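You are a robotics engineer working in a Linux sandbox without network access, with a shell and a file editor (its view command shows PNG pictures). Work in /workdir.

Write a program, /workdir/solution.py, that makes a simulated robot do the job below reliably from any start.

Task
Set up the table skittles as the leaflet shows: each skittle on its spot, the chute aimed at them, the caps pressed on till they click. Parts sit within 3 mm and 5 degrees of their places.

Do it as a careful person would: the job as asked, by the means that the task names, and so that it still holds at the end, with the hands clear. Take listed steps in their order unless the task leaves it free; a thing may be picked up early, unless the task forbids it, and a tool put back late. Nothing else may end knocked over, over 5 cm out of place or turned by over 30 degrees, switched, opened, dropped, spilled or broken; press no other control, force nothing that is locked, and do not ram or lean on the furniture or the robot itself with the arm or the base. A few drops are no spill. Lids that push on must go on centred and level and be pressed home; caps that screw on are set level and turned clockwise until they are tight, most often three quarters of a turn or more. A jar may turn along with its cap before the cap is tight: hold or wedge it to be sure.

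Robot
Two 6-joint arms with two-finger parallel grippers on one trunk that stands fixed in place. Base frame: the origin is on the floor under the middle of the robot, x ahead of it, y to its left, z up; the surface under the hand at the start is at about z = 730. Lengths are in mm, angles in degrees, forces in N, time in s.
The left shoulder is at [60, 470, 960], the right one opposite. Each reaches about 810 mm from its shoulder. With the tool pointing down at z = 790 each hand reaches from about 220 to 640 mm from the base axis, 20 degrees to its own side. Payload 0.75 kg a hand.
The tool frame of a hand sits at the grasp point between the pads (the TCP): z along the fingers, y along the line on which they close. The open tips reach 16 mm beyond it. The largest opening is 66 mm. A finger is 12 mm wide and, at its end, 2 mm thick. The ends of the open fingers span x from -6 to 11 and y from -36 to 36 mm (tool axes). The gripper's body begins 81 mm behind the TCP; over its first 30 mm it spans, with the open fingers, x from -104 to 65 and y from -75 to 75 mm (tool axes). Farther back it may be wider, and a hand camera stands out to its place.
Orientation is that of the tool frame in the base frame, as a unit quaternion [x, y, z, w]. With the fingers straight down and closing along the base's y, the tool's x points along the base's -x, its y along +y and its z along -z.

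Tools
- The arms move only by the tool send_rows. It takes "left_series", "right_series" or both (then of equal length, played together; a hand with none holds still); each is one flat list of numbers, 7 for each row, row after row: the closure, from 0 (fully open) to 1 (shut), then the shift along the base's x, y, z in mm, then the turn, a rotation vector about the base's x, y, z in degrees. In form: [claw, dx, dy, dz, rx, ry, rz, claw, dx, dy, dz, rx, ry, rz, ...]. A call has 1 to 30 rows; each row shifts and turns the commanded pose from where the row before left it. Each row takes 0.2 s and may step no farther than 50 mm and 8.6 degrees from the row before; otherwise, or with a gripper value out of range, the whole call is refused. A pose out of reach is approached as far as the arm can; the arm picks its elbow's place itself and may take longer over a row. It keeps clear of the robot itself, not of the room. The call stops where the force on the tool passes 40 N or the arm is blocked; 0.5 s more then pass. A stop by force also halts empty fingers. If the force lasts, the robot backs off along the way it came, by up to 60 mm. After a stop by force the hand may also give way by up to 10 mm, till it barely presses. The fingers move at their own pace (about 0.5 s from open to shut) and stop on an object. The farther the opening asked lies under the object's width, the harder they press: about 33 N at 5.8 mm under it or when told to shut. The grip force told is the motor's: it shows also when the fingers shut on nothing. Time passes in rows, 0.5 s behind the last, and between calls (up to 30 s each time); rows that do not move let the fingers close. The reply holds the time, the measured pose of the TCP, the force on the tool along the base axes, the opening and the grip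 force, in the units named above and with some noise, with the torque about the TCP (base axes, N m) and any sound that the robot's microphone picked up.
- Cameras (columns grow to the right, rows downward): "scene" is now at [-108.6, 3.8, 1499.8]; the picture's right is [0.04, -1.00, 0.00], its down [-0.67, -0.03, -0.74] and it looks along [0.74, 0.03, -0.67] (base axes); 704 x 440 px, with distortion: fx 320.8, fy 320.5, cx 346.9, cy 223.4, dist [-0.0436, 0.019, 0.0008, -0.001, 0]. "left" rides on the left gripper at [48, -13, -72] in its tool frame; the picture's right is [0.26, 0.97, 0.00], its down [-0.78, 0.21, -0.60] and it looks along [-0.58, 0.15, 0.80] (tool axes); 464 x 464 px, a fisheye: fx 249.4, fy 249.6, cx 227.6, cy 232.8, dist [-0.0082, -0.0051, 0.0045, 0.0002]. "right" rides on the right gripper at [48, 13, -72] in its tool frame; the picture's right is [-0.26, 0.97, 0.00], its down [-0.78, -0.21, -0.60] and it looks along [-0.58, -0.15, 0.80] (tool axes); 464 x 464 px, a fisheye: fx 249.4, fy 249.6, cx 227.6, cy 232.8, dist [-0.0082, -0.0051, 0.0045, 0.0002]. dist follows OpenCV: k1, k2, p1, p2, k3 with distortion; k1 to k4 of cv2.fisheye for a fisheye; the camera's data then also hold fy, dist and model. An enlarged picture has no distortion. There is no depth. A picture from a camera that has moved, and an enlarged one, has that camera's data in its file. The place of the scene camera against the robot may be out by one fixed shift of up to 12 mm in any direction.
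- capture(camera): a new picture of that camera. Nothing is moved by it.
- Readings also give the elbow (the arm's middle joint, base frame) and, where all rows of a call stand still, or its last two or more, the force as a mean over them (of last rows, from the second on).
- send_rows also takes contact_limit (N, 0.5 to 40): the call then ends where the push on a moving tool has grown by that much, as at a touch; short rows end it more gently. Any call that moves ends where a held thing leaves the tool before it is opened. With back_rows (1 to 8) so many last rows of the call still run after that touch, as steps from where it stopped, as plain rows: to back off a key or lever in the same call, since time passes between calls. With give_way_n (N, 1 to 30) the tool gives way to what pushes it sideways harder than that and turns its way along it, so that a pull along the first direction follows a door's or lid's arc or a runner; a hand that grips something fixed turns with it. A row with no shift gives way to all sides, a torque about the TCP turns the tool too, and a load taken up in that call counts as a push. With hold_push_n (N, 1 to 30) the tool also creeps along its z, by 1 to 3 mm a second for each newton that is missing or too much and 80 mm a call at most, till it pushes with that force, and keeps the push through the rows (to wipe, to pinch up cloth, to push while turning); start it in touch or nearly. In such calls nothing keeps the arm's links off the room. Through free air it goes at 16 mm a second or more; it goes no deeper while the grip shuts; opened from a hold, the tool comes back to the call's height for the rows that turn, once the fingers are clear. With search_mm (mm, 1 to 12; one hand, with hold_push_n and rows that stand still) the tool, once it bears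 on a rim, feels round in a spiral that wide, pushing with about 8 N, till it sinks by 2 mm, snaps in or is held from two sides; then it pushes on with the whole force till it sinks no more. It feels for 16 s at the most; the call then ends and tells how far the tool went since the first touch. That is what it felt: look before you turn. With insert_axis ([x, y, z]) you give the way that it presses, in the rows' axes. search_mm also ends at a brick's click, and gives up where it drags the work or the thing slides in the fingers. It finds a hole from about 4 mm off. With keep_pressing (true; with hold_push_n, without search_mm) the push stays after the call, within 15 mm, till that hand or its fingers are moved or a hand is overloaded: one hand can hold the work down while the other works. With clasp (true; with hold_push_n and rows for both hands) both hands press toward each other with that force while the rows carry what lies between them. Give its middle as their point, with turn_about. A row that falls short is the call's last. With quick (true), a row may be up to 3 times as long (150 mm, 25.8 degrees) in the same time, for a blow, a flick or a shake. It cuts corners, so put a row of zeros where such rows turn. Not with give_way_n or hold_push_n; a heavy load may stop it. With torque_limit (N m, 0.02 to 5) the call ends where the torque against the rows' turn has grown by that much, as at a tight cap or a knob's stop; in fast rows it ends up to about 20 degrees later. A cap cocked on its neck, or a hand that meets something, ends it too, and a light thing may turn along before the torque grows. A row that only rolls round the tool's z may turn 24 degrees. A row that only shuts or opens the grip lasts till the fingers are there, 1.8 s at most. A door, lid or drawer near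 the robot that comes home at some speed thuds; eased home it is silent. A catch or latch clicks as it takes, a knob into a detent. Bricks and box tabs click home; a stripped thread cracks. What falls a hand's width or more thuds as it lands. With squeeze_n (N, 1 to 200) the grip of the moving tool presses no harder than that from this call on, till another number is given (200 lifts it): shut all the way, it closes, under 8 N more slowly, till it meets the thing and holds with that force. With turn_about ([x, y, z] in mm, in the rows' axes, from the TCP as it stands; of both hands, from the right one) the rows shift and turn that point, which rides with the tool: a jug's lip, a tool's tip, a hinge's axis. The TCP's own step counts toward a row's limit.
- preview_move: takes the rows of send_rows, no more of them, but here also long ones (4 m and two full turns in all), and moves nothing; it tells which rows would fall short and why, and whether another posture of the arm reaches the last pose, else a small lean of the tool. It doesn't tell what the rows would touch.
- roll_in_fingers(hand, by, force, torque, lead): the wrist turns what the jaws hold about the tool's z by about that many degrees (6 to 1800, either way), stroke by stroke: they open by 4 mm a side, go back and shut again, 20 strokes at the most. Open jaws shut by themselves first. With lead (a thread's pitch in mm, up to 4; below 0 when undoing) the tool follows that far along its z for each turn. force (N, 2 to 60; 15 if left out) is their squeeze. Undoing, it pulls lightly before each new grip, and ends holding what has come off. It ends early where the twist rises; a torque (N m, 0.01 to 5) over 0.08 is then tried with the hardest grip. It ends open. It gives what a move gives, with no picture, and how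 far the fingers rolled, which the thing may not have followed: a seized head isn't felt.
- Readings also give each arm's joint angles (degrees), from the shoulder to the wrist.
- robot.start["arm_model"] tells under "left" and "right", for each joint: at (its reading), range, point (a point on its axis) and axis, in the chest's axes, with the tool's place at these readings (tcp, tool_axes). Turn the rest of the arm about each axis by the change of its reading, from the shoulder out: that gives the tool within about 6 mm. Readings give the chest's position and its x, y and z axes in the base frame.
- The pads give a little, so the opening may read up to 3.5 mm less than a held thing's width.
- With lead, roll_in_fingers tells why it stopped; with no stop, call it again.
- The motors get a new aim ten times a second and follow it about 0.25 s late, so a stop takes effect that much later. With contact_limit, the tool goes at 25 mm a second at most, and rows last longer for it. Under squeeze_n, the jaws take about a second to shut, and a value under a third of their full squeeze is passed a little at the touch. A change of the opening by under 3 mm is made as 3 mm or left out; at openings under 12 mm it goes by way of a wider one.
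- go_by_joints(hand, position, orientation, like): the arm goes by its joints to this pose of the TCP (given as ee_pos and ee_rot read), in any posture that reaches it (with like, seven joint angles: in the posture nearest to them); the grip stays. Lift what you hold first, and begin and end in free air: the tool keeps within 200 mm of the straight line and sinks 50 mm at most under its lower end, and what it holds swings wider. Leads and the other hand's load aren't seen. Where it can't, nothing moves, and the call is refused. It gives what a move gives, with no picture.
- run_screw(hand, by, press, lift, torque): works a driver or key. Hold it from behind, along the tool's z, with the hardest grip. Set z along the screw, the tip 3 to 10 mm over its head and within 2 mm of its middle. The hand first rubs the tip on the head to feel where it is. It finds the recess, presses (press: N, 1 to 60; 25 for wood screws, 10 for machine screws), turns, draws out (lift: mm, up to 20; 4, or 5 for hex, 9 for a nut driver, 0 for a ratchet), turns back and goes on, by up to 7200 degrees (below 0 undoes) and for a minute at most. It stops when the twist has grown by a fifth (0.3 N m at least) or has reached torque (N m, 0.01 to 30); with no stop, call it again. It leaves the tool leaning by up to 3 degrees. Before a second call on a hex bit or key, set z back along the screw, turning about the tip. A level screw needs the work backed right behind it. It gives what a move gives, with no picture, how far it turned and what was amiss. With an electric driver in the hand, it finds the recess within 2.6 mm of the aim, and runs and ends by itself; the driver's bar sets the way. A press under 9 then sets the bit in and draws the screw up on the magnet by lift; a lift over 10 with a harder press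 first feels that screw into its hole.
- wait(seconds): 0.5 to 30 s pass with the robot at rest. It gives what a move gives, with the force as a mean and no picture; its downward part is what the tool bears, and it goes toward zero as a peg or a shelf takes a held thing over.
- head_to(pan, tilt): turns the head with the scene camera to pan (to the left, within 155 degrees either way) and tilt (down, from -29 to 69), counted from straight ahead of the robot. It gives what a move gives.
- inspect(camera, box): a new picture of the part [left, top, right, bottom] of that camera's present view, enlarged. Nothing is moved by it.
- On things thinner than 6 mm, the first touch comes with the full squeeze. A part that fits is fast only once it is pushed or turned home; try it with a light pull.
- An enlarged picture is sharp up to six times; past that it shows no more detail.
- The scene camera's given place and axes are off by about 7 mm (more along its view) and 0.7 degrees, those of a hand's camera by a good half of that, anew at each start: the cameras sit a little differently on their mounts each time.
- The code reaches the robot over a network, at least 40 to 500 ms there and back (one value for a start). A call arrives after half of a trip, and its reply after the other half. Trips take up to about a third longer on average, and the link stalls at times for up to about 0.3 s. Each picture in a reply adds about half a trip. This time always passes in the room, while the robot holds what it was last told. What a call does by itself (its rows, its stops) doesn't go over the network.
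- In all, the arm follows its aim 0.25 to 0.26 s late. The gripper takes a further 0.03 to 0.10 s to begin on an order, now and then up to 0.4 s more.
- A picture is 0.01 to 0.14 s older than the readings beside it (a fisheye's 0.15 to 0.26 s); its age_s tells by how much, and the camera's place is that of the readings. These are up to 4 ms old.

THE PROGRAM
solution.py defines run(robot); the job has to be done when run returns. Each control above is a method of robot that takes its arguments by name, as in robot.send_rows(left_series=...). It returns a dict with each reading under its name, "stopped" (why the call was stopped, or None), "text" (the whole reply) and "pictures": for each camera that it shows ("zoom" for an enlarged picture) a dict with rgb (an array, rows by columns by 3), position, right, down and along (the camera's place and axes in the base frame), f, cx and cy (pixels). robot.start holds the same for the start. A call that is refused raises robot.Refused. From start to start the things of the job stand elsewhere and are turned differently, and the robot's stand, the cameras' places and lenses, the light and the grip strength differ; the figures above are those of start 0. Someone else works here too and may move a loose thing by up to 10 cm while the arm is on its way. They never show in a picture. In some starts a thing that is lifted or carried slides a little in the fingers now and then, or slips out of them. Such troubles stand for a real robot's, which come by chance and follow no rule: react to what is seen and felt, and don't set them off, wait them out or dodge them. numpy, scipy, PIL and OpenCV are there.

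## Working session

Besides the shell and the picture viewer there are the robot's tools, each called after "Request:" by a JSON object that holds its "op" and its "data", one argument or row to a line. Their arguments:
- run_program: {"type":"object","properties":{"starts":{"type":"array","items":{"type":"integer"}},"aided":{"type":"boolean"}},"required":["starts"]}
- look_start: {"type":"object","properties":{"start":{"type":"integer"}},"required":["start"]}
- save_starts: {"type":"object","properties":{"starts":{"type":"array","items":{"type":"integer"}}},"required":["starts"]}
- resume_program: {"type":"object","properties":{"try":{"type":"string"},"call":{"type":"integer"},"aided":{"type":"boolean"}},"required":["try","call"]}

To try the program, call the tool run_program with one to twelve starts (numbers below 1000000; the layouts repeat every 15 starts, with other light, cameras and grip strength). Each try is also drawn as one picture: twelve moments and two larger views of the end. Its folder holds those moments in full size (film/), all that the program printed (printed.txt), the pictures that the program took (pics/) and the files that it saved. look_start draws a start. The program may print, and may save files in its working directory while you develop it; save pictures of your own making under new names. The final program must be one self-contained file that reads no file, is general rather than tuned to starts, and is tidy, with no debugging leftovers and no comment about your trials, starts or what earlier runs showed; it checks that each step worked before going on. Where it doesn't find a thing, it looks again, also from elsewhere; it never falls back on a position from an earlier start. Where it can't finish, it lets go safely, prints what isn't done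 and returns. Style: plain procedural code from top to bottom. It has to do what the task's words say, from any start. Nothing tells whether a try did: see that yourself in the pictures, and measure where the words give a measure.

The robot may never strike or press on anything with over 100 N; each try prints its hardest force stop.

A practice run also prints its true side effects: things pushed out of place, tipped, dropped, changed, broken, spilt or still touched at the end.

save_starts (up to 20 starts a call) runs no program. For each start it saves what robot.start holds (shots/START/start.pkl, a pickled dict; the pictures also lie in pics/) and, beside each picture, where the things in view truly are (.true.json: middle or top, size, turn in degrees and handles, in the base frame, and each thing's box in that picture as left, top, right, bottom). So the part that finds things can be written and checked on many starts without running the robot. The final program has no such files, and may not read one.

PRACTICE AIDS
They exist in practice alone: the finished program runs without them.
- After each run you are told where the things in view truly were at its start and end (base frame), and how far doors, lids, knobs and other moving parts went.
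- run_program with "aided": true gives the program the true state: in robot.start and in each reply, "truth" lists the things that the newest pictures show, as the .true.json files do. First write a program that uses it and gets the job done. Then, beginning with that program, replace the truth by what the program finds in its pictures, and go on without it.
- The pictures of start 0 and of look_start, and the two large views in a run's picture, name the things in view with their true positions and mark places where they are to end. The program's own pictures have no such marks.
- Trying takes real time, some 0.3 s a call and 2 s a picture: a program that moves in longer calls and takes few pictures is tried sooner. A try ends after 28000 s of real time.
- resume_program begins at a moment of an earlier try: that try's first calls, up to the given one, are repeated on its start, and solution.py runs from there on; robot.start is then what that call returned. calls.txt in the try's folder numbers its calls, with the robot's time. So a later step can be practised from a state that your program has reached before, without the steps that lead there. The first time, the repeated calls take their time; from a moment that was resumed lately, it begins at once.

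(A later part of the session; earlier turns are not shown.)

```bash
cd /workdir && cat src/p5_find.py src/p6_plan.py
```

```text
# ---------------------------------------------------------------- finding the things

ROWS, COLUMNS, CORNER = 180, 340, np.array([180.0, -680.0])
PLACES = lattice(CORNER[0] + 4 * np.arange(ROWS), CORNER[1] + 4 * np.arange(COLUMNS), [TABLE])
STANDING = (4, 4, 0.7, 0.4, 0.4, 4)


def mosaic(left, right):
    """Joins two enlarged pictures that lie side by side."""
    scale = left['f'] / right['f']
    shift = (left['cx'] - scale * right['cx'], left['cy'] - scale * right['cy'])
    rows, columns = left['rgb'].shape[:2]
    size = (int(shift[0] + scale * columns), rows)
    rgb = cv2.warpAffine(right['rgb'], np.c_[np.eye(2) * scale, shift], size, borderMode=cv2.BORDER_REPLICATE)
    seam = int(shift[0] + columns) // 2
    rgb[:, :seam] = left['rgb'][:, :seam]
    return {**left, 'rgb': rgb}


def bodies(world, but=None):
    return [(BOARD, world['board'])] + [(KINDS[part['kind']]['shape'], part['T'])
                                        for part in world['parts'] if part is not but]


def new_part(kind, T, slot=None):
    """A known part. It is `hidden` if only a hand's camera has seen it, and `fast` once it has clicked home."""
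    return {'kind': kind, 'T': T, 'slot': slot, 'hidden': False, 'fast': False}


def forget(world, part):
    world['parts'] = [other for other in world['parts'] if other is not part]


def middle_of(part):
    return put(part['T'], KINDS[part['kind']]['shape']['middle'])


def over_board(world, points):
    return (abs(put(inv(world['board']), points)[..., :2]) < BOARD['high'][:2]).all(-1)


def has_colour(view, points, colour):
    P = put(inv(view['T']), points)
    return in_view(view, P) & (likeness(sample(view['rgb'], pixels(view, P)), colour) > 0.4)


def cells(points):
    """Groups of points that lie near each other."""
    keys = points[:, 0] // 90 * 100 + points[:, 1] // 90
    return [points[keys == key] for key in np.unique(keys)]


def best_board(view, diamonds, sigmas, turns):
    """The board's best fit, given guesses for the pose of its diamond."""
    fits = []
    for guess in diamonds:
        T = fit(view, DIAMOND, guess, sigmas, [], 10)['T']
        for turn in turns:
            fits.append(fit(view, BOARD, T @ frame(R=rot(2, turn)) @ frame(-SPOTS[0]), sigmas, [], 8))
    return max(fits, key=lambda found: found['count'], default=None)


def search_board(view):
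    spots = PLACES + (DECK - TABLE) * UP
    spots = spots[has_colour(view, spots, COLOUR['red'])]
    around = np.mean([has_colour(view, spots + 20 * d, COLOUR['green']) for d in ring(6)], 0)
    guesses = []
    for group in cells(spots[around > 0.4]):
        for yaw in np.arange(0, 90, 4) * DEG:
            poses = frame(group, rot(2, yaw))
            scores = sweep(view, DIAMOND, poses, 3)
            guesses.append((scores.max(), poses[scores.argmax()]))
    guesses = [T for _, T in sorted(guesses, key=lambda guess: -guess[0])[:2]]
    return best_board(view, guesses, (10, 10, 10, 1, 1, 5), np.arange(4) * np.pi / 2)


def candidates(view, world, kind, rest, places, taken):
    """Poses at which a part of this kind may rest, the likeliest first."""
    shape = KINDS[kind]['shape']
    middles = places + 0.7 * put(rest, shape['middle'])
    free = sample(taken, pixels(view, put(inv(view['T']), middles))) == 0
    places = places[free & has_colour(view, middles, shape['colour'])]
    if KINDS[kind]['round'] and abs(rest[2, 2]) > 0.99:
        yaws = [0]
    else:
        yaws = np.arange(0, np.pi if len(KINDS[kind]['turns']) == 2 else 2 * np.pi, 5 / shape['radius'])
    guesses = []
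    for group in cells(places):
        for yaw in yaws:
            poses = frame(group, rot(2, yaw)) @ rest
            scores = sweep(view, shape, poses, 2.2, taken)
            guesses += zip(scores[scores > 0.33], poses[scores > 0.33])
    return [T for _, T in sorted(guesses, key=lambda guess: -guess[0])]


def overlaps(others, shape, T):
    """Whether a part at T would lie inside one of the other bodies."""
    corners = np.vstack(shape['corners'])
    points = put(T, np.vstack([shape['middle'] + s * (corners - shape['middle']) for s in (0.1, 0.35, 0.6, 0.8)]))
    return any(((put(inv(pose), points) @ planes[:, :3].T + planes[:, 3]).max(1) < 0).any()
               for other, pose in others for planes in other['solids'])


def lies_loose(view, world, shape, T):
    """Whether the table or known things show around the foot of a part at T."""
    seen_at = inv(view['T']) @ T
    P, out = across(outline(shape, seen_at), seen_at)
    uv = pixels(view, P + 4 * out)[np.argsort(put(view['T'], P)[:, 2])]
    uv = uv[sample(silhouettes(view, [(shape, T)]), uv) == 0]
    uv = uv[:len(uv) // 2 + 1]
    known = sample(silhouettes(view, bodies(world)), uv) > 0
    return np.sum(known | (likeness(sample(view['rgb'], uv), COLOUR['table']) > 0.3)) > 0.8 * len(uv)


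def missing(world, kind):
    return KINDS[kind]['count'] - sum(part['kind'] == kind for part in world['parts'])


def search_parts(view, world, kind, rest, places, screens, least):
    """Adds the parts of this kind that rest so at these places and show at least that share of their outline."""
    shape, tried = KINDS[kind]['shape'], []
    nudges = frame(lattice(np.arange(-24.0, 25, 2), [0], [0]))
    for T in candidates(view, world, kind, rest, places, silhouettes(view, [*bodies(world)[1:], *screens])):
        middle, others = put(T, shape['middle']), [*bodies(world), *screens]
        if not missing(world, kind) or len(tried) > 30:
            break
        if any(norm(middle - other) < 0.3 * shape['radius'] + 4 for other in tried) or overlaps(others, shape, T):
            continue
        tried.append(middle)
        found = fit(view, shape, T, STANDING, others, 6)
        if not KINDS[kind]['round']:
            poses = found['T'] @ nudges
            found = fit(view, shape, poses[sweep(view, shape, poses, 1.5).argmax()], STANDING, others, 5)
        refuted = any(name == kind and norm(middle - place) < 10 for name, place in world['refuted'])
        if found['share'] < least or found['sight'] < 0.35 or refuted or overlaps(others, shape, found['T']):
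            continue
        if not KINDS[kind]['round'] or lies_loose(view, world, shape, found['T']):
            world['parts'].append(new_part(kind, found['T']))


def search_missing(view, world, region, passes, screens=()):
    """Seeks the missing parts, on the table before on the board. A pass is a way to rest and the least share."""
    aboard = over_board(world, region)
    for way, least in passes:
        for places in (region[~aboard], region[aboard] + (DECK - TABLE) * UP):
            known = None
            while known != len(world['parts']) and len(places):
                known = len(world['parts'])
                for kind, about in KINDS.items():
                    if way < len(about['rests']) and missing(world, kind):
                        search_parts(view, world, kind, about['rests'][way], places, screens, least)


def search_close(view, world, fingers, middle):
    """Seeks the missing parts around a point with a hand's camera, whose word then counts over the scene camera's."""
    known, refuted = len(world['parts']), world['refuted']
    world['refuted'] = []
    passes = [(way, least) for least in (0.9, 0.8) for way in range(4)]
    search_missing(view, world, PLACES[norm((PLACES - middle)[:, :2]) < 170], passes, [fingers])
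    world['refuted'] = refuted
    for part in world['parts'][known:]:
        part['hidden'] = True


def square(size):
    return np.ones((size, size), np.uint8)


def clutter(view, world):
    """How high unknown things may stand at each place, and where the table's top lies."""
    rgb = cv2.GaussianBlur(view['rgb'], (0, 0), 1.2)
    table = (likeness(rgb, COLOUR['table']) > 0.3).astype(np.uint8)
    _, labels, sizes, _ = cv2.connectedComponentsWithStats(cv2.erode(table, square(9)))
    widest = (labels == 1 + sizes[1:, 4].argmax()).astype(np.uint8)
    top = cv2.fillConvexPoly(np.zeros_like(table), cv2.convexHull(cv2.findNonZero(widest)), 1)
    known = cv2.dilate(silhouettes(view, bodies(world)), square(9))
    unknown = cv2.morphologyEx((1 - table) * (1 - known), cv2.MORPH_OPEN, square(4))
    unknown = cv2.morphologyEx(unknown, cv2.MORPH_CLOSE, square(5))
    labels = cv2.connectedComponents(unknown)[1]
    white = np.bincount(labels.ravel(), likeness(rgb, COLOUR['white']).ravel() > 0.3)
    paper = ((white > 0.4 * np.bincount(labels.ravel())) & (white > 2000))[labels] * unknown

    feet = pixels(view, put(inv(view['T']), PLACES))
    standing = np.flatnonzero(sample(unknown * top, feet))
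    heights = np.zeros(len(PLACES), np.float32)
    for height in range(5, 300, 5):
        heights[standing] = height
        uv = pixels(view, put(inv(view['T']), PLACES[standing] + height * UP))
        standing = standing[sample(unknown, np.maximum(uv, 0)) > 0]
    heights, leans_back = heights.reshape(ROWS, -1), sample(paper, feet).reshape(ROWS, -1) > 0
    for i in range(1, ROWS):
        heights[i] = np.where(leans_back[i], np.minimum(heights[i], heights[i - 1] + 11), heights[i])
    return heights, sample(top, feet).reshape(ROWS, -1)


# ---------------------------------------------------------------- planning

CELLS = lattice(CORNER[0] - 1 + 2 * np.arange(2 * ROWS), CORNER[1] - 1 + 2 * np.arange(2 * COLUMNS)).reshape(2 * ROWS, -1, 2)
BERTHS = ((2, np.inf), (6, 2.0), (12, 0.7), (22, 0.25))  # what it costs to come this near to a thing
TIPS = np.array([0, -14, 14, -22, 22, -30, 30]) * DEG
RELAY = 3.0
PLINTH = (205, 850)  # how far ahead and how high the robot's own body reaches


def cell_of(points):
    index = ((points[..., :2] - CELLS[0, 0]) / 2 + 0.5).astype(int)
    return np.clip(index[..., 0], 0, 2 * ROWS - 1), np.clip(index[..., 1], 0, 2 * COLUMNS - 1)


def raised(heights, things):
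    """The height map with these bodies in it."""
    heights = heights.copy()
    for shape, T in things:
        for planes, corners in zip(shape['solids'], shape['corners']):
            rows, columns = cell_of(put(T, corners))
            patch = np.s_[rows.min():rows.max() + 1, columns.min():columns.max() + 1]
            normals = planes[:, :3] @ T[:3, :3].T
            slant = np.where(abs(normals[:, 2]) < 1e-6, 1e-6, normals[:, 2])
            z = (normals @ T[:3, 3] - planes[:, 3] - CELLS[patch] @ normals[:, :2].T) / slant
            top, bottom = np.where(slant > 0, z, np.inf).min(-1), np.where(slant < 0, z, -np.inf).max(-1)
            heights[patch] = np.maximum(heights[patch], np.where(top > bottom, top, 0))
    return heights


def widened(heights, berth):
    return cv2.dilate(heights, cv2.getStructuringElement(cv2.MORPH_ELLIPSE, (berth + 1, berth + 1)))


def space_of(world, but=None):
    """Height maps of all things, widened by each berth."""
    heights = raised(TABLE + world['clutter'].repeat(2, 0).repeat(2, 1), bodies(world, but))
    heights[CELLS[..., 0] < PLINTH[0]] = PLINTH[1]
    return [widened(heights, berth) for berth, _ in BERTHS]


def hand_cost(arm, poses, points, space):
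    """How awkward these tool poses are; infinite where the hand cannot come straight down to them."""
    q = joints_for(arm, poses)
    able = reachable(arm, q) & reachable(arm, joints_for(arm, shifted(poses, 90 * UP))) & (poses[:, 2, 2] < -0.55)
    q, T, costs = q[able], poses[able], np.full(len(poses), np.inf)
    tilt, slant = np.arccos(np.minimum(-T[:, 2, 2], 1)), np.arccos(T[:, 2, :3] @ unit(arm['mount'][:3, 3]))
    cost = 0.4 * (tilt / (35 * DEG)) ** 2 + 0.6 * (slant / (60 * DEG)) ** 2
    cost += (np.maximum(50 * DEG - q[:, 2], 0) / (25 * DEG)) ** 2
    cost += 0.05 * np.maximum(np.maximum(LIMITS[0] - q, q - LIMITS[1])[:, 3:].max(1) / DEG + 12, 0)
    skin = put(T, points)
    cell = cell_of(skin)
    for (berth, price), heights in zip(BERTHS, space):
        headroom = np.minimum(berth, 1.5 + 0.2 * (16 - points[:, 2]))
        cost[(skin[..., 2] - headroom < heights[cell]).any(1)] += price
    costs[able] = cost
    return costs


def options(arm, kind, T, holds, space, tips=(0,)):
    """For each grip on a part at T, the least cost and the tool pose that has it.

    A bar that is out of reach from above can be gripped askew; it then tips into line with the closing fingers.
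    """
    about = KINDS[kind]
    pivots = frame(put(holds, [(PAD, 0, 8)])[:, 0])
    rolls = frame(R=rot(0, tips))[:, None, None]
    poses = (T @ about['turns'][:, None] @ pivots @ rolls @ inv(pivots) @ holds).reshape(-1, len(holds), 4, 4)
    level = np.broadcast_to(abs((T @ about['turns'])[:, 2, 1]) < 0.12, (len(tips), len(about['turns']))).ravel()
    costs = np.full(poses.shape[:2], np.inf)
    space = [raised(space[0], [(about['shape'], T)]), *space[1:]]
    costs[level] = hand_cost(arm, poses[level].reshape(-1, 4, 4), about['hand'], space).reshape(-1, len(holds))
    costs += np.repeat([0.6 * bool(tip) + (tip / (30 * DEG)) ** 2 for tip in tips], len(about['turns']))[:, None]
    return costs.min(0), poses[costs.argmin(0), np.arange(len(holds))]


def grip_prices(kind):
    """Grips far from a part's balance point cost more, and so do those that hide a skittle from the camera."""
    about = KINDS[kind]
    points = put(about['grips'], [(PAD, 0, 8)])[:, 0]
    return ((points[:, 0] - about['balance']) / 75) ** 2 + 0.6 * (points[:, 2] < about['shape']['high'][2] - 45) * about['round']


def stations(world, kind, rests, space):
    """Poses on bare, level ground near both arms at which a part can be set down."""
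    about, found = KINDS[kind], []
    places = lattice(np.arange(250.0, 640, 15), np.arange(-240.0, 241, 15), [TABLE])
    places += np.outer(over_board(world, places), (DECK - TABLE) * UP)
    places = places[np.argsort(np.maximum(*[norm(places - shoulder(hand)) for hand in SIDE]))]
    hollows = -widened(-space[0] * (CELLS[..., 0] > 235) * world['top'].repeat(2, 0).repeat(2, 1), 16)
    for rest in rests:
        corners = put(rest, np.vstack(about['shape']['corners']))
        low, high = corners.min(0), corners.max(0)
        footprint = lattice(*[np.linspace(low[i], high[i], 2 + int((high[i] - low[i]) / 12)) for i in (0, 1)], [0])
        upright = about['round'] and abs(rest[2, 2]) > 0.99
        for yaw in [0] if upright else np.arange(0, 180 if len(about['turns']) == 2 else 360, 30) * DEG:
            poses = frame(places, rot(2, yaw))
            cell = cell_of(put(poses, footprint))
            poses = poses[((space[3][cell] < places[:, 2:] + 1) & (hollows[cell] > places[:, 2:] - 1)).all(1)]
            for _ in range(8 if upright else 3):
                found += list(poses[:1] @ rest)
                poses = poses[norm(poses[:, :3, 3] - poses[:1, :3, 3]) > 60]
    return found


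def plan(arms, world, part, target, space):
    """The cheapest way to bring a part to the target, or to any station if that is None.

    Gives its cost and its first leg: the arm, the tool pose at which it grips, the grip, and where it sets the part.
    """
    kind = part['kind']
    about = KINDS[kind]
    prices = grip_prices(kind) + world['variety'] * np.random.random(len(about['grips']))
    tips = TIPS if lean(part['T']) < 0.1 and not about['round'] else (0,)
    starts = [options(arm, kind, part['T'], about['grips'], space, tips) for arm in arms.values()]
    if kind == 'ball':
        starts = [(0 * prices + costs.min(), poses[[costs.argmin()] * len(prices)]) for costs, poses in starts]
    first = np.concatenate([costs + prices for costs, _ in starts])
    if not np.isfinite(first).any():
        return np.inf, None

    def costs_at(T):
        return np.concatenate([options(arm, kind, T, about['grips'], space)[0] for arm in arms.values()])

    stops, costs, to_go = [], np.zeros((0, len(first))), np.zeros(0)
    if target is not None:
        stops, costs, to_go = [target], costs_at(target)[None], np.zeros(1)
    if target is None or not (first + costs).min() <= first.min() + costs.min() + RELAY:
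        rests = [rest for i, rest in enumerate(about['rests']) if i == 0 or rest[2, :3] @ part['T'][2, :3] > 0.95]
        spare = stations(world, kind, rests, space)
        stops, costs = stops + spare, np.vstack([costs, *map(costs_at, spare)])
        to_go = np.r_[to_go, np.full(len(spare), 0 if target is None else np.inf)]
        for _ in range(3):
            arrival = (costs + to_go[:, None]).min(0, initial=np.inf)
            to_go = np.minimum(to_go, RELAY + (costs + np.tile(prices, 2) + arrival).min(1))
    totals = first + costs + to_go[:, None]
    if not np.isfinite(totals).any():
        return np.inf, None
    stop, grip = np.unravel_index(totals.argmin(), totals.shape)
    side, grip = divmod(grip, len(prices))
    arm, hold = list(arms.values())[side], about['grips'][grip]
    end = options(arm, kind, stops[stop], hold[None], space)[1][0]
    return totals.min(), {'arm': arm, 'start': starts[side][1][grip], 'hold': hold, 'to': end @ inv(hold),
                          'arrives': target is not None and stop == 0}


def choose(arms, world, slot):
    """The part to move next for a slot, its first leg, and its target: the slot, or None to get it out of the way."""
    target = world['board'] @ slot['T']
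    loose = sorted((part for part in world['parts'] if part['slot'] is None),
                   key=lambda part: norm(middle_of(part) - target[:3, 3]))
    on_it = [part for part in loose if overlaps([(KINDS[slot['kind']]['shape'], target)], KINDS[part['kind']]['shape'], part['T'])]
    if on_it and (len(on_it) > 1 or on_it[0]['kind'] != slot['kind']):
        return on_it[-1], plan(arms, world, on_it[-1], None, space_of(world, on_it[-1]))[1], None
    wanted = on_it or [part for part in loose if part['kind'] == slot['kind']]
    best = (np.inf, None, None, None)
    for part in wanted:
        cost, leg = plan(arms, world, part, target, space_of(world, part))
        best = min(best, (cost, part, leg, target), key=lambda choice: choice[0])
        if best[0] < 1.5 + RELAY:
            return best[1:]
    for part in wanted[:2]:
        near = sorted(loose, key=lambda other: norm(middle_of(other) - middle_of(part)))[1:4]
        for other in near:
            cleared = {**world, 'parts': [rest for rest in world['parts'] if rest is not other]}
            cost = plan(arms, cleared, part, target, space_of(cleared, part))[0] + RELAY
            if cost < best[0]:
                extra, leg = plan(arms, world, other, None, space_of(world, other))
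                best = min(best, (cost + extra, other, leg, None), key=lambda choice: choice[0])
    return best[1:]


def route(arm, T, space):
    """Joint angles from where the arm is, up and over all things to above T, and how high above T they end."""
    points = hand_points(66 * (1 - arm['claw']))
    if arm['load']:
        points = np.vstack([points, put(arm['load']['held'], KINDS[arm['load']['kind']]['shape']['edges'][:, :3])])
    A = tool_pose(arm, arm['goal'])
    heights = [max(TABLE + 120 - put(end, points)[:, 2].min(), least) for end, least in ((A, 0), (T, 15))]
    up, down = column(arm, A, heights[0]), column(arm, T, heights[1])
    halfway = tool_pose(arm, (up[-1] + down[-1]) / 2)
    inward, best = unit((shoulder(arm['hand']) - halfway[:3, 3]) * [1, 1, 0]), (-np.inf, [])
    for higher, nearer in sorted(lattice([0, 40, 80, 140], [0, 50, 110]), key=sum):
        via = joints_for(arm, shifted(halfway, higher * UP + nearer * inward))
        if reachable(arm, via):
            skin = put(tool_pose(arm, np.vstack([np.linspace(up[-1], via, 16), np.linspace(via, down[-1], 16)])), points)
            cell = cell_of(skin)
            merit = sum(min((skin[..., 2] - layer[cell]).min(), 20) for layer in space[1:])
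            best = max(best, (merit, [via]), key=lambda choice: choice[0])
    return up[1:] + best[1], heights[1]


def travel(robot, arm, T, space):
    approach, height = route(arm, T, space)
    lower(robot, arm, T, height, approach, 0.8)
```

```bash
cd /workdir && cat src/p7_survey.py src/p9_main.py
```

```text
# ---------------------------------------------------------------- surveying and calibrating

def scene_view(robot, world):
    view = mosaic(*[view_of(robot.inspect(camera='scene', box=box)['pictures']['zoom']) for box in world['boxes']])
    return {**view, 'T': world['level'] @ view['T']}


def levelled(board):
    return frame((*board[:2, 3], DECK), rot(2, heading(board)))


def new_world(robot):
    """Turns the head to the table and finds the board, whose top then serves as the level."""
    for tilt in (48, 44, 52):
        robot.head_to(pan=0, tilt=tilt)
        view = view_of(robot.capture(camera='scene')['pictures']['scene'])
        uv = pixels(view, put(inv(view['T']), [(200, 540, TABLE), (200, -600, TABLE), (840, 0, TABLE + 70)]))
        (left, bottom), (right, _), (_, top) = np.clip(uv, 0, np.array(view['rgb'].shape[1::-1]) - 1).astype(int).tolist()
        middle = (left + right) // 2
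        world = {'boxes': ([left, top, middle + 4, bottom], [middle - 4, top, right, bottom]),
                 'level': np.eye(4), 'parts': [], 'refuted': [], 'tries': [], 'variety': 0.0}
        found = search_board(scene_view(robot, world))
        if found and found['share'] > 0.6:
            return {**world, 'board': levelled(found['T']), 'level': levelled(found['T']) @ inv(found['T'])}
    raise Trouble('the board was not found')


def settled(world, kind, T):
    """The resting pose that is nearest to a fitted one."""
    about = KINDS[kind]
    middle = put(T, about['shape']['middle'])
    alike = T @ about['turns']
    nearness = alike[:, 2, :3] @ np.array(about['rests'])[:, 2, :3].T
    turn, way = np.unravel_index(nearness.argmax(), nearness.shape)
    T, rest = alike[turn], about['rests'][way]
    axis = 0 if abs(rest[2, 0]) < 0.5 else 2
    yaw = np.arctan2(T[1, axis], T[0, axis]) - np.arctan2(rest[1, axis], rest[0, axis])
    return frame((*middle[:2], DECK if over_board(world, middle) else TABLE), rot(2, yaw)) @ rest


def astray(kind, A, B):
    """How far a part's marks at the pose A lie to the side of those at B, and how far above."""
    gaps = put(A, KINDS[kind]['marks']) - put(B, KINDS[kind]['marks'])
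    return norm(gaps[:, :2]).max(), gaps[:, 2].max()


def occupant(world, slot):
    return next((part for part in world['parts'] if part['slot'] is slot), None)


def pinned_poses(world, kind):
    """The slots on pins for this kind, each with the poses that a part can have there."""
    turns = KINDS[kind]['turns'][:1 if KINDS[kind]['round'] else 2]
    return [(slot, world['board'] @ slot['T'] @ turn) for slot in SLOTS if slot['kind'] == kind and slot['entry'] for turn in turns]


def search_pins(view, world):
    """Adds the missing parts that sit on their pins."""
    for kind, about in KINDS.items():
        for slot, T in pinned_poses(world, kind):
            if id(slot) in world['tries'] and missing(world, kind) and not occupant(world, slot):
                found = fit(view, about['shape'], T, (1, 1, 0.5, 0.3, 0.3, 1), bodies(world), 3)
                if found['share'] > 0.8 and astray(kind, found['T'], T)[0] < 2.6:
                    world['parts'].append(new_part(kind, found['T'], slot))


def survey(robot, world):
    """Follows the board and the known parts in the scene camera, and seeks the others."""
    view = scene_view(robot, world)
    found = fit(view, BOARD, world['board'], STANDING, bodies(world)[1:], 8)
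    if found['share'] < 0.62:
        found = max(found, search_board(view) or found, key=lambda choice: choice['share'])
    board = levelled(found['T'])
    for part in world['parts']:
        if over_board(world, middle_of(part)):
            part['T'] = board @ inv(world['board']) @ part['T']
    world['board'], kept = board, []
    for part in world['parts']:
        found = fit(view, KINDS[part['kind']]['shape'], part['T'], STANDING, bodies(world, part), 5)
        stays = part['slot'] and found['share'] > 0.4 and astray(part['kind'], found['T'], part['T'])[0] < 3
        if stays or found['sight'] < 0.3 or part['hidden'] or part['fast']:
            kept.append(part)
        elif found['share'] > 0.65 and not any(astray(part['kind'], found['T'], T)[0] < 3 and abs(T - found['T'])[2, 3] < 3
                                               for _, T in pinned_poses(world, part['kind'])):
            part.update(T=settled(world, part['kind'], found['T']), slot=None)
            kept.append(part)
    world['parts'] = kept
    search_pins(view, world)
    search_missing(view, world, PLACES, ((0, 0.88), (0, 0.74), (1, 0.74), (2, 0.74), (3, 0.74)))
    world['clutter'], world['top'] = clutter(view, world)


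def viewpoints(arm, world, space, aim, scatter):
    """Tool poses well clear of all things, from which the hand's camera looks at about this point."""
    rng, count = np.random.default_rng(0), 3000
    azimuth, tilt, roll = rng.uniform((-np.pi, 0, -np.pi), (np.pi, 0.75, np.pi), (count, 3)).T
    R = rot(2, azimuth) @ rot(1, tilt) @ DOWN @ rot(2, roll)
    back = arm['mount'][:3, 3] + np.outer(rng.uniform(220, 420, count), arm['mount'][:3, 2])
    poses = frame(aim + rng.uniform(-1, 1, (count, 1)) * scatter - (R @ back[..., None])[..., 0], R)
    q, p = joints_for(arm, poses), poses[:, :3, 3]
    poses = poses[reachable(arm, q) & (q[:, 2] > 45 * DEG) & (q[:, 4] > 25 * DEG) & (abs(q[:, 5]) < 160 * DEG)
                  & (p[:, 2] > TABLE + 155) & (p[:, 2] < TABLE + 240) & (p[:, 0] > 240) & (abs(p[:, 1]) < 400)]
    skin = put(poses, hand_points(66)[::3])
    return poses[(skin[..., 2] - 40 > widened(space[3], 36)[cell_of(skin)]).all(1)]


def sight_board(view, world, fingers, wide):
    """The board as a hand's camera sees it. A wide search turns the camera about till the diamond fits."""
    guess, sigmas = world['board'], (10, 10, 10, 3, 3, 3)
    if wide:
        swings = np.arange(-15, 15, 0.6) * DEG
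        turns = Rotation.from_rotvec(lattice(swings, swings, np.arange(-9, 10, 3) * DEG)).as_matrix()
        poses = view['T'] @ frame(R=turns) @ inv(view['T']) @ guess @ frame(SPOTS[0])
        guess = best_board(view, [poses[sweep(view, DIAMOND, poses, 3).argmax()]], sigmas, [0])['T']
    others = [(shape, guess @ inv(world['board']) @ T) for shape, T in bodies(world)[1:]]
    return fit(view, BOARD, guess, sigmas, [*others, fingers], 12, view['T'][:3, 3])


def fit_arm(arm, sightings, board):
    """Sets the errors of the arm's foot, joints and tool so that all sightings show the board in one place."""
    sigmas = np.r_[15, 15, 4, np.array([0.7, 0.7, 1.5, 4, 4, 4, 4, 4, 4]) * DEG, 1.5, 1.5, 1.5, np.full(3, 0.7 * DEG)]
    centre = frame(board[:3, 3])

    def errors(x):
        arm.update(base=centre @ twist((x * sigmas)[:6]) @ inv(centre), offsets=(x * sigmas)[6:12], tool=twist((x * sigmas)[12:]))
        return np.concatenate([x] + [weight @ untwist(inv(tool_pose(arm, q) @ arm['mount'] @ seen) @ board)
                                     for q, seen, weight in sightings])

    errors(least_squares(errors, np.zeros(18), loss='soft_l1', f_scale=2.5).x)


def calibrate(robot, arm, world):
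    """Looks at the board from poses that differ in all joints, to learn where the hand truly is."""
    space, sightings, visited = space_of(world), [], [arm['q']]
    while len(sightings) < 10 and len(visited) < 18:
        wide = len(sightings) < 3
        aim, scatter = put(world['board'], SPOTS[0] * wide), world['board'][:3, 0] * 170 * (not wide)
        poses = viewpoints(arm, world, space, aim, scatter)
        gaps = norm((joints_for(arm, poses)[:, None] - visited) * [2, 2, 1.5, 1, 1, 0.5]).min(1)
        travel(robot, arm, poses[gaps.argmax() if sightings else norm(poses[:, :3, 3] - aim).argmin()], space)
        view, fingers = look(robot, arm)
        visited.append(arm['q'])
        found = sight_board(view, world, fingers, wide)
        if found['share'] > 0.55 and found['count'] > 70:
            seen = inv(view['T']) @ found['T']
            doubt = np.linalg.inv(found['info']) + spread((0.6, 0.6, 0.6, 0.15, 0.15, 0.15), inv(seen))
            sightings.append((arm['q'], seen, np.linalg.cholesky(np.linalg.inv(doubt)).T))
            fit_arm(arm, sightings, world['board'])
    if len(sightings) < 6:
        raise Trouble(f"the {arm['hand']} hand's camera does not find the board")


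def park(robot, arm, world):
    """Takes the arm out of the scene camera's way."""
    q = backward(arm['hand'], PARKING[arm['hand']])
    if abs(arm['goal'] - q).max() > 6 * DEG:
        glide(robot, arm, [*route(arm, tool_pose(arm, q), space_of(world))[0], q])
        anchor(robot, arm)


def look_around(robot, arms, world, kind):
    """Seeks the parts that the scene camera misses with the hands' cameras."""
    for hand, arm in arms.items():
        space = space_of(world)
        for aim in lattice([330, 500, 670], SIDE[hand] * np.array([60, 250, 440]), [TABLE]):
            poses = viewpoints(arm, world, space, aim, np.zeros(3))
            if len(poses) and missing(world, kind):
                travel(robot, arm, poses[(poses @ arm['mount'])[:, 2, 2].argmin()], space)
                view, fingers = look(robot, arm)
                search_close(view, world, fingers, aim)
        park(robot, arm, world)


# ---------------------------------------------------------------- the job

TRIES = 7


def attempt(step, robot, *arguments):
    """Runs a step, and tells whether it worked."""
    try:
        step(robot, *arguments)
    except (Trouble, robot.Refused) as trouble:
        print(trouble)
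        return False
    return True


def open_slots(world):
    """The slots not yet done, in the leaflet's order: the near rail before the far one, else the far slots first."""
    def order(slot):
        place = (world['board'] @ slot['T'])[:3, 3]
        return slot['step'], place[0] if slot['kind'] == 'rail' else -min(norm(place - shoulder(hand)) for hand in SIDE)

    def done(slot):
        return occupant(world, slot) and (slot['kind'] != 'cap' or occupant(world, slot)['fast'])

    return sorted((slot for slot in SLOTS if not done(slot)), key=order)


def fill(robot, arms, world, slot):
    """One try at a slot."""
    if occupant(world, slot):
        return press_again(robot, arms, world, occupant(world, slot))
    if not any(part['kind'] == slot['kind'] and not part['slot'] for part in world['parts']):
        look_around(robot, arms, world, slot['kind'])
    world['taken'], leg, target = choose(arms, world, slot)
    if not leg:
        world['refuted'].clear()
        raise Trouble(f"no {slot['kind']} is within reach")
    move(robot, arms, world, world['taken'], leg, target, slot)


def clear_hands(robot, arms, world):
    """Whatever has gone wrong, the hands end empty and out of the way."""
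    for arm in arms.values():
        if arm['load'] and not arm['snapped']:
            attempt(put_aside, robot, arm, world, world['taken'])
        attempt(let_go, robot, arm)
        if not attempt(park, robot, arm, world) and not attempt(park, robot, arm, world):
            attempt(anchor, robot, arm)


def work(robot, arms, world):
    """Fills the slots one after the other, with a new survey before each try."""
    tries = world['tries']
    while True:
        slots = open_slots(world)
        railless = any(slot['kind'] == 'rail' for slot in slots)
        slots = [slot for slot in slots if tries.count(id(slot)) < TRIES and not (railless and slot['kind'] == 'cap')]
        if not slots:
            break
        slot = slots[0]
        world.update(variety=min(0.5 * tries.count(id(slot)), 1.5), taken=occupant(world, slot))
        tries.append(id(slot))
        for arm in arms.values():
            arm['snapped'] = False
        attempt(fill, robot, arms, world, slot)
        clear_hands(robot, arms, world)
        if slot['kind'] == 'cap' and world['taken'] and any(arm['snapped'] for arm in arms.values()):
            world['taken'].update(T=world['board'] @ slot['T'], slot=slot, fast=True)
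        survey(robot, world)
    undone = [slot['kind'] for slot in open_slots(world)]
    print('not done: ' + ', '.join(undone) if undone else 'the skittles are set up')


def run(robot):
    arms = {hand: new_arm(robot.start, hand) for hand in SIDE}
    try:
        for arm in arms.values():
            anchor(robot, arm)
        world = new_world(robot)
    except (Trouble, robot.Refused) as trouble:
        return print(f'nothing is set up: {trouble}')
    survey(robot, world)
    for arm in arms.values():
        for _ in range(3):
            board = world['board']
            calibrated = attempt(calibrate, robot, arm, world)
            clear_hands(robot, arms, world)
            survey(robot, world)
            if calibrated and norm(put(board, RAIL_PINS) - put(world['board'], RAIL_PINS)).max() < 2.5:
                break
        else:
            return print(f"nothing is set up: the {arm['hand']} hand's true place is not known")
    work(robot, arms, world)
```

```bash
cd /workdir && cat src/p8_skills.py; cat dev/hooks.py; cat dev/see.py dev/sum.sh dev/show.sh
```

```text
# ---------------------------------------------------------------- picking and placing

PINCH = frame((PAD, 0, 8))
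SPIRAL = [0.9 * s * np.array([np.cos(4 * s), np.sin(4 * s), 0]) for s in np.sqrt(np.maximum(np.arange(15) - 1, 0))]
BEARING = 5.0  # the upward force, in N, that tells of a touch


def clearance(kind, T, tool):
    """How far the tool must rise for its finger tips to be above a part at T."""
    about = KINDS[kind]
    return put(T, np.vstack(about['shape']['corners']))[:, 2].max() - put(tool, about['hand'])[:, 2].min() + 3


def see_load(view, fingers, arm):
    """Measures how the held part sits in the fingers: as it was gripped, unless the picture tells of a slide."""
    load, tool = arm['load'], fingers[1]
    shape, to_camera = KINDS[load['kind']]['shape'], inv(view['T']) @ tool

    def follow(held, doubt):
        pinch = inv(held) @ PINCH
        prior = spread(doubt * np.array([1, 0.5, 1, 1.2, 1.2, 0.8]), pinch)
        if 'skittle' in load['kind']:  # its head follows the closing fingers while its foot stays
            prior = prior / 4 + spread((0.3, 0.3, 0.3, 2, 2, 2), frame(R=pinch[:3, :3]))
        found = track(view, shape, to_camera @ held, prior, [(fingers[0], to_camera)], 5)
        change = untwist(inv(to_camera @ held) @ found['T'])
        return {**found, 'T': inv(to_camera) @ found['T'], 'surprise': change @ np.linalg.solve(prior, change)}

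    found = follow(load['gripped'], load['doubt'])
    slid = load['doubt'] > 1 or found['surprise'] > 12
    if found['surprise'] > 12:
        found = follow(found['T'], 3)
    if found['share'] < (0.5 if load['kind'] == 'cap' else 0.85):
        slides = lattice(np.arange(-15, 16, 1.5), [0], np.arange(-6, 16, 1.5))
        guesses, hidden = [], silhouettes(view, [fingers])
        for angle in np.arange(-39, 40, 3) * DEG:
            poses = PINCH @ frame(slides, rot(1, angle)) @ inv(PINCH) @ load['gripped']
            scores = sweep(view, shape, tool @ poses, 1, hidden)
            guesses.append((scores.max(), poses[scores.argmax()]))
        other = follow(max(guesses, key=lambda guess: guess[0])[1], 3)
        if other['share'] > found['share'] + 0.12:
            found, slid = other, True
    if arm['opening'] < 6 or found['share'] < 0.4:
        raise Trouble(f"the {load['kind']} is not in the fingers as it should be")
    load.update(held=found['T'], doubt=1, gripped=found['T'] if slid else load['gripped'])


def load_pose(arm):
    return tool_pose(arm, arm['q']) @ arm['load']['held']


def holding(arm, to, height):
    """The tool pose at which the held part is this high above the pose `to`."""
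    return shifted(to, height * UP) @ inv(arm['load']['held'])


def load_astray(arm, to):
    return astray(arm['load']['kind'], load_pose(arm), to)


def below_load(arm, to):
    """The pose `to`, shifted sideways to lie right under the held part."""
    return shifted(to, (load_pose(arm) - to)[:3, 3] * [1, 1, 0])


def still_fits(arm, to, space):
    """Whether the hand can bring its load to the pose `to`, however that has slid in the fingers."""
    slide = untwist(inv(PINCH) @ arm['load']['held'] @ arm['load']['hold'] @ PINCH)
    if norm(slide[:3]) < 4 and norm(slide[3:]) < 5 * DEG:
        return True
    return np.isfinite(hand_cost(arm, holding(arm, to, 2)[None], KINDS[arm['load']['kind']]['hand'], space)[0])


def home_in(robot, arm, world, part, start, space):
    """Brings the open fingers to just over a part, steering by the hand's camera.

    Gives the part's pose as this hand sees it, and how high above the tool pose for it the hand is.
    """
    kind, about = part['kind'], KINDS[part['kind']]
    T, grip = part['T'], inv(part['T']) @ start
    clear = clearance(kind, T, start) + 3
    arm['claw'] = 1 - about['opening'] / 66
    travel(robot, arm, shifted(start, (clear + 22) * UP), space)
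    for reach in (11, 5):
        view, fingers = look(robot, arm)
        found = fit(view, about['shape'], T, (5, 5, 0.7, 0.3, 0.3, 3), [*bodies(world, part), fingers], reach)
        if found['share'] < (0.78 if kind == 'cap' else 0.65):
            forget(world, part)
            world['refuted'].append((kind, middle_of(part)))
            search_close(view, world, fingers, middle_of(part))
            raise Trouble(f'the {kind} is not where it was seen')
        T = found['T']
        if reach == 11:
            lower(robot, arm, shifted(T @ grip, clear * UP), 22)
    for _ in range(4):
        if norm((tool_pose(arm, arm['q']) - T @ grip)[:2, 3]) < 3:
            break
        lower(robot, arm, shifted(T @ grip, clear * UP), 10)
    return T, clear


def pick(robot, world, part, leg, space):
    """Grips a part and lifts it."""
    arm, kind, about = leg['arm'], part['kind'], KINDS[part['kind']]
    T, clear = home_in(robot, arm, world, part, leg['start'], space)
    tool = T @ inv(part['T']) @ leg['start']
    for attempt in range(5):
        lower(robot, arm, tool, 10 if attempt else clear, learn=0.4)
        if norm((tool_pose(arm, arm['q']) - tool)[:3, 3] * [1, 1, 0.8]) < 1.8 + 0.3 * attempt:
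            break
    part['hidden'] = False
    set_fingers(robot, arm, 0)
    if not about['width'] - 9 < arm['opening'] < about['width'] + 6:
        raise Trouble(f'the grip missed the {kind}')
    miss = untwist(inv(tool_pose(arm, arm['q']) @ PINCH) @ tool @ PINCH) * [1, 0, 1, 0, 1, 0]
    held = PINCH @ twist(miss) @ inv(PINCH) @ inv(leg['hold'])
    arm['load'] = {'kind': kind, 'hold': leg['hold'], 'held': held, 'gripped': held, 'doubt': 3 if abs(tool[2, 1]) > 0.2 else 1}
    rise(robot, arm, 20)
    see_load(*look(robot, arm), arm)


def sink(robot, arm, to, height, drop, learn=0.0):
    """Lowers the held part by `drop` to this height above `to`, or till it bears on something.

    Gives how far to the side of `to` it ends, and how far above.
    """
    lower(robot, arm, holding(arm, to, height), drop, learn=learn)
    for extra in (2, 4, 6):
        if load_astray(arm, to)[1] < height + 1.5 or arm['force'][2] > BEARING:
            break
        lower(robot, arm, holding(arm, to, height - extra), 0, learn=0)
    return load_astray(arm, to)


def touch_down(robot, arm, to, drop, tolerance):
    """Lowers the held part till it stands at `to`; lifts it again where it came down too far to the side."""
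    for attempt in range(8):
        side, above = sink(robot, arm, to, -0.7, 13 if attempt else drop, 0.4)
        if side < tolerance + 0.12 * attempt and above < 3 + 0.5 * attempt:
            return
    raise Trouble(f"the {arm['load']['kind']} does not come down")


def see_place(robot, arm, world, part, to):
    """Looks at the held part and at the board; gives the pose `to` on the board as this hand must aim at it."""
    view, fingers = look(robot, arm)
    see_load(view, fingers, arm)
    others = [*bodies(world, part)[1:], fingers, (KINDS[part['kind']]['shape'], load_pose(arm))]
    found = fit(view, BOARD, world['board'], (4, 4, 1.5, 0.5, 0.5, 1), others, 8, to[:3, 3])
    if found['share'] < 0.45 and found['sight'] > 0.03:
        raise Trouble('the board is not where it was seen')
    return found['T'] @ inv(world['board']) @ to


def stand(robot, arm, world, part, to, aim):
    """Sets the held part on its spot, and again if the camera shows it beside that."""
    for attempt in range(4):
        touch_down(robot, arm, aim, 13 if attempt else 10, 1.1)
        aim = see_place(robot, arm, world, part, to)
        if load_astray(arm, aim)[0] < 1.3 + 0.15 * attempt:
            break
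    return aim


def thread(robot, arm, world, part, to, aim, entry):
    """Lowers the held part on its pins. Where it stands on their tips, it tries beside that, in a spiral."""
    for offset in SPIRAL:
        lower(robot, arm, holding(arm, shifted(aim, offset), entry + 6), 10, learn=0.4)
        sink(robot, arm, shifted(aim, offset), entry - 7, 13)
        aim = see_place(robot, arm, world, part, to)
        above, stalls = load_astray(arm, aim)[1], 0
        while above < entry - 4.5:
            if above < 2.2 + stalls or stalls > 2:
                return aim
            height = max(above - 16, -0.7)
            sink(robot, arm, aim if stalls % 2 else below_load(arm, aim), height, above - height)
            aim = see_place(robot, arm, world, part, to)
            stalls += load_astray(arm, aim)[1] > above - 2.5
            above = load_astray(arm, aim)[1]
    raise Trouble(f"the {part['kind']} does not find its pins")


def press_home(robot, arm, T):
    """Presses a cap at T with the tips of the shut fingers, harder step by step, till it snaps."""
    R = tool_pose(arm, arm['goal'])[:3, :3]
    tip = (PAD + np.clip(-20 * R[2, 0], -4, 4), 0, 16)
    tool = frame(put(T, KINDS['cap']['shape']['high'] * UP), R) @ inv(frame(tip))
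    set_fingers(robot, arm, 0)
    arm['load'] = {'kind': 'cap', 'held': inv(tool) @ T}
    try:
        lower(robot, arm, holding(arm, T, 9), 10)
        touch_down(robot, arm, T, 10, 1.6)
        T, idle, push = below_load(arm, T), arm['force'], np.zeros(3)
        for force in np.arange(6, 50, 3.5):
            if arm['snapped'] or arm['force'][2] > 34:
                break
            push = np.r_[push[:2] + 0.3 * (arm['force'] - idle)[:2], -force]
            bear(robot, arm, holding(arm, T, load_astray(arm, T)[1] - 1.5), push)
        bear(robot, arm, holding(arm, T, load_astray(arm, T)[1]), np.zeros(3))
    finally:
        arm['load'] = None
    rise(robot, arm, 25)
    if not arm['snapped']:
        raise Trouble('the cap does not click')


def press_again(robot, arms, world, part):
    """Returns to a cap that sits on its pin but has not clicked."""
    space, holds = space_of(world, part), KINDS['cap']['grips']
    arm = arms[min(arms, key=lambda hand: norm(middle_of(part) - shoulder(hand)))]
    costs, poses = options(arm, 'cap', part['T'], holds, space)
    start = poses[(costs + 3 * poses[:, 2, 2] + world['variety'] * np.random.random(len(holds))).argmin()]
    press_home(robot, arm, home_in(robot, arm, world, part, start, space)[0])


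def release(robot, arm, to):
    kind = arm['load']['kind']
    set_fingers(robot, arm, KINDS[kind]['opening'])
    arm['load'] = None
    rise(robot, arm, clearance(kind, to, tool_pose(arm, arm['goal'])) + 10)


def set_down(robot, arm, part, to, space):
    """Sets the held part down on bare ground, which rights it if it has swung too far in the fingers."""
    travel(robot, arm, holding(arm, to, 25), space)
    see_load(*look(robot, arm), arm)
    if not still_fits(arm, to, space):
        arm['load']['held'] = inv(arm['load']['hold'])
    try:
        touch_down(robot, arm, to, 25, 5)
    finally:
        part['T'] = below_load(arm, to)
        release(robot, arm, to)


def put_in(robot, arm, world, part, to, slot, space):
    """Sets the held part in its slot, lets go and checks how it sits."""
    kind, entry = part['kind'], slot['entry']
    for height in (entry + 30, entry + 10):
        if not still_fits(arm, to, space):
            raise Trouble(f'the {kind} has slid in the fingers')
        if height > entry + 10:
            travel(robot, arm, holding(arm, to, height), space)
        else:
            lower(robot, arm, holding(arm, aim, height), 20)
        aim = see_place(robot, arm, world, part, to)
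    aim = thread(robot, arm, world, part, to, aim, entry) if entry else stand(robot, arm, world, part, to, aim)
    part['T'] = to
    release(robot, arm, aim)
    view, fingers = look(robot, arm)
    shape, shift = KINDS[kind]['shape'], aim @ inv(to)
    others = [(other, shift @ T) for other, T in bodies(world, part)] + [fingers]
    board = fit(view, BOARD, others[0][1], (3, 3, 1.5, 0.5, 0.5, 1), [*others[1:], (shape, aim)], 5, aim[:3, 3])['T']
    found = fit(view, shape, board @ inv(world['board']) @ to, (3, 3, 0.2, 0.2, 0.2, 2), [(BOARD, board), *others[1:]], 5)
    part['T'] = world['board'] @ inv(board) @ found['T']
    if found['share'] < (0.75 if kind == 'cap' else 0.5) or astray(kind, part['T'], to)[0] > (2.6 if entry else 2.0):
        raise Trouble(f'the {kind} does not sit in its place')
    part['slot'] = slot
    if kind == 'cap' and not arm['snapped']:
        press_home(robot, arm, found['T'])


def move(robot, arms, world, part, leg, target, slot):
    """Brings a part to its slot, in several legs if need be, or out of the way if there is no target."""
    space = space_of(world, part)
    for _ in range(4):
        arm = leg['arm']
        pick(robot, world, part, leg, space)
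        if leg['arrives']:
            return put_in(robot, arm, world, part, leg['to'], slot, space)
        set_down(robot, arm, part, leg['to'], space)
        leg = None if target is None else plan(arms, world, part, target, space)[1]
        if not leg:
            return
        if leg['arm'] is not arm:
            park(robot, arm, world)


def put_aside(robot, arm, world, part):
    """Sets a part that the hand still holds down on bare ground."""
    kind, space, load = part['kind'], space_of(world, part), arm['load']
    rise(robot, arm, 50)
    see_load(*look(robot, arm), arm)
    spare = stations(world, kind, KINDS[kind]['rests'], space)
    for hold in (inv(load['held']), load['hold']):
        ends = [options(arm, kind, T, hold[None], space) for T in spare]
        prices = [cost[0] + 3 * (lean(T) > 0.1) for (cost, _), T in zip(ends, spare)]
        if np.isfinite(prices).any():
            load['held'] = inv(hold)
            return set_down(robot, arm, part, ends[np.argmin(prices)][1][0] @ inv(hold), space)
    raise Trouble(f'there is no room for the {kind}')


def let_go(robot, arm):
    arm['load'] = None
    if arm['claw'] == 1 and arm['opening'] > 6:
        set_fingers(robot, arm, min(arm['opening'] + 16, 66))


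import os, pickle, time
np.set_printoptions(suppress=True, linewidth=200, precision=1)
DBG = dict(bad=0, n=0, t=0, view=None, items=[], log=open('log.txt', 'w'), state=[], tag='')
def log(*a): print('%4d %5.0f' % (DBG['n'], DBG['t']), *a, file=DBG['log'], flush=True)
def shape_name(s):
    return next((k for k, a in KINDS.items() if a['shape'] is s), 'board' if s is BOARD else 'other')
def flush_view():
    if DBG['view'] is not None and DBG['items']:
        v = DBG['view']; DBG['state'].append((DBG['vn'], v['T'], DBG['items']))
    DBG['view'] = None; DBG['items'] = []
class Spy:
    def __init__(s, robot): s.robot = robot; s.start = robot.start; s.Refused = robot.Refused
    def __getattr__(s, name):
        def call(**kw):
            if DBG['bad'] > 14: raise SystemExit('too many troubles')
            r = getattr(s.robot, name)(**kw); DBG['n'] += 1; DBG['t'] = r.get('time_s', DBG['t']); DBG['reply'] = r
            if r.get('truth'): DBG['truth'] = r['truth']
            extra = [l for l in r['text'].split('\n') if not l.startswith(('time_s', 'left_', 'right_', 'chest', 'head', 'left joints', 'right joints', 'stops so far'))]
            if name == 'send_rows' and (extra or r['stopped']): log('   TEXT', extra, r['stopped'])
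            return r
        return call
def wrap(name, before=None, after=None):
    f = globals()[name]
    def g(*a, **k):
        if before: before(*a, **k)
        r = f(*a, **k)
        if after: after(r, *a, **k)
        return r
    globals()[name] = g
def _look(r, robot, arm): flush_view(); DBG['view'] = r[0]; DBG['vn'] = DBG['n']; DBG['items'] = [('fingers', arm['opening'], inv(r[0]['T']) @ r[1][1])]
wrap('look', after=_look)
def _scene(r, robot, world): flush_view()
wrap('scene_view', after=_scene)
def _track(r, view, shape, T0, prior, others, reach):
    if DBG['view'] is not None and not DBG.get('mute'):
        d = put(r['T'], shape['middle']) - put(T0, shape['middle']); R = view['T'][:3, :3]
        a = R @ r['T'][:3, :3] @ untwist(inv(T0) @ r['T'])[3:] / DEG
        DBG['items'].append((shape_name(shape), T0, r['T']))
        log('   fit', shape_name(shape), 'share %.2f sight %.2f n %.0f' % (r['share'], r['sight'], r['count']), R @ d, a)
wrap('track', after=_track)
wrap('search_missing', lambda *a: DBG.update(mute=True), lambda *a: DBG.update(mute=False))
def _lower(r, robot, arm, T, height, *a, **k):
    A = tool_pose(arm, arm['q'])
    log('   lower %.0f' % height, 'miss', A[:3, 3] - T[:3, 3], 'rot %.1f' % (norm(untwist(inv(A) @ T)[3:]) / DEG), 'F', arm['force'])
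wrap('lower', after=_lower)
wrap('set_fingers', after=lambda r, robot, arm, o: log('   fingers', o, arm['opening'], 'F', arm['force']))
def _pick(robot, world, part, leg, space):
    T = leg['start']; DBG['hold'] = leg['hold']
    log('PICK', part['kind'], leg['arm']['hand'], middle_of(part), 'hold', leg['hold'][:3, 3], 'tilt %.0f tip %.0f' % (np.arccos(-T[2, 2]) / DEG, np.arcsin(T[2, 1]) / DEG), 'q', (joints_for(leg['arm'], T) / DEG).round(), '->', leg['to'][:3, 3], leg['arrives'])
wrap('pick', _pick)
def _load(r, view, fingers, arm):
    P = frame((PAD, 0, 8)); d = untwist(inv(P) @ arm['load']['held'] @ DBG['hold'] @ P); log('   in hand', d[:3], d[3:] / DEG, 'open', arm['opening'])
wrap('see_load', after=_load)
def _placed(r, robot, arm, world, part, to, slot, space):
    log('PLACED', part['kind'], (inv(world['board']) @ part['T'])[:3, 3] - slot['T'][:3, 3], 'yaw %.1f' % (untwist(inv(to) @ part['T'])[5] / DEG))
wrap('put_in', lambda robot, arm, world, part, to, *a: log('PUT q', (joints_for(arm, to @ inv(arm['load']['held'])) / DEG).round()), _placed)
wrap('set_down', lambda *a: log('SET'))
wrap('release', lambda robot, arm, to: log('   release', np.array(astray(arm['load']['kind'], load_pose(arm), to)), 'F', arm['force']))
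def _bear(r, robot, arm, T, push):
    A = tool_pose(arm, arm['q']); log('   bear', push, 'miss', A[:3, 3] - T[:3, 3], 'at', arm['load'] and load_pose(arm)[:3, 3] - DBG['aim'][:3, 3], 'F', arm['force'])
DBG['aim'] = np.eye(4)
wrap('bear', after=_bear)
wrap('thread', lambda robot, arm, world, part, to, aim, entry: DBG.update(aim=aim))
wrap('press_home', lambda robot, arm, T: (DBG.update(aim=T), log('POKE')))
wrap('see_place', after=lambda r, robot, arm, *a: log('   seen', (load_pose(arm) - r)[:3, 3]))
wrap('sink', after=lambda r, *a: log('   sink', np.array(r)))
wrap('look_around', lambda *a: log('LOOKAROUND'))
def _fit_arm(r, arm, sightings, board):
    e = np.array([untwist(inv(frame(tool_pose(arm, q)[:3, 3])) @ tool_pose(arm, q) @ arm['mount'] @ s @ inv(board) @ frame(tool_pose(arm, q)[:3, 3])) for q, s, w in sightings])
    DBG.setdefault('cal', {})[arm['hand']] = (sightings, board, {k: v for k, v in arm.items()})
    if len(sightings) in (6, 10): log('CAL', arm['hand'], arm['offsets'] / DEG, 'base', put(arm['base'], board[:3, 3]) - board[:3, 3], untwist(arm['base'])[3:] / DEG, 'tool', arm['tool'][:3, 3], 'res', norm(e[:, :3]), (norm(e[:, 3:]) / DEG).round(2).max())
wrap('fit_arm', after=_fit_arm)
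def _survey(r, robot, world):
    log('SURVEY', world['board'][:2, 3], '%.1f' % (heading(world['board']) / DEG), 'missing', [k for k in KINDS if missing(world, k)], 'fallen', [p['kind'] for p in world['parts'] if lean(p['T']) > 0.3 and p['kind'] != 'ball'], 'filled', sum(bool(p['slot']) for p in world['parts']))
    DBG['state'].append((DBG['n'], 'world', pickle.dumps({**world, 'clutter': None, 'top': None})))
wrap('survey', after=_survey)
_print = print
def print(*a, **k):
    if 'file' not in k: log('PRINT', *a); DBG['bad'] += 1
    _print(*a, **k)
_run = run
def run(robot):
    try: _run(Spy(robot))
    finally:
        flush_view(); pickle.dump((DBG['state'], DBG.get('cal')), open('state.pkl', 'wb'))
exec(open('dev/load.py').read())
def run_dir(tag): return sorted(glob.glob('runs/'+tag+'*'))[0] if not tag.startswith('runs') else tag
def load_run(tag):
    d=run_dir(tag); st,cal=pickle.load(open(d+'/state.pkl','rb'))
    pics=[p[:-4] for p in sorted(glob.glob(d+'/pics/*.png'),key=lambda p:int(p.split('/')[-1].split('_')[0])) if p.endswith(('left.png','right.png')) and not p.split('/')[-1].startswith('000')]
    looks=[s for s in st if not isinstance(s[1],str)]
    pics=pics[len(pics)-len(looks):] if len(pics)>len(looks) else pics
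    return d,{s[0]:(p,s[1],s[2]) for p,s in zip(pics,looks)},{s[0]:pickle.loads(s[2]) for s in st if isinstance(s[1],str)},cal
def shape_of(n): return BOARD if n=='board' else KINDS[n]['shape']
if __name__=='__main__':
    d,looks,worlds,cal=load_run(sys.argv[1]); scale=float(sys.argv[2]); ims=[]; crop=None
    for a in sys.argv[3:]:
        if ',' in a: crop=[int(int(x)*scale) for x in a.split(',')]; continue
        p,T,items=looks[int(a)]; v=loadpic(p); last={}
        for it in items[1:]:
            if it[0]!='other': last[it[0]]=(shape_of(it[0]),it[2])
        im=overlay(v,[(fingers_shape(items[0][1]),items[0][2]),*last.values()],scale)
        if crop: im=im[crop[1]:crop[3],crop[0]:crop[2]].copy()
        cv2.putText(im,a,(5,20),0,.7,(0,255,255),2); ims.append(im)
    cv2.imwrite('v/see.jpg',grid(ims,min(len(ims),max(1,int(1900//ims[0].shape[1])))),[1,88])
#!/bin/sh
# short summary of a run's log
for d in runs/$1*; do echo "== $d"; grep -E "PICK|PLACED|PRINT|TEXT|POKE|LOOKAR" $d/log.txt | sed -E 's/ hold \[[^]]*\]//; s/ -> \[[^]]*\]//; s/ +/ /g; s/\.( |\])/\1/g; s/pale skittle/ps/' | cut -c1-${2:-130}; done
#!/bin/sh
awk -v a=$2 -v b=$3 '$1>=a && $1<=b' runs/$1/log.txt | sed -E 's/ +/ /g; s/pale skittle/ps/; s/^ //; s/\[ /[/g; s/ \]/]/g' | cut -c1-${4:-130}
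```

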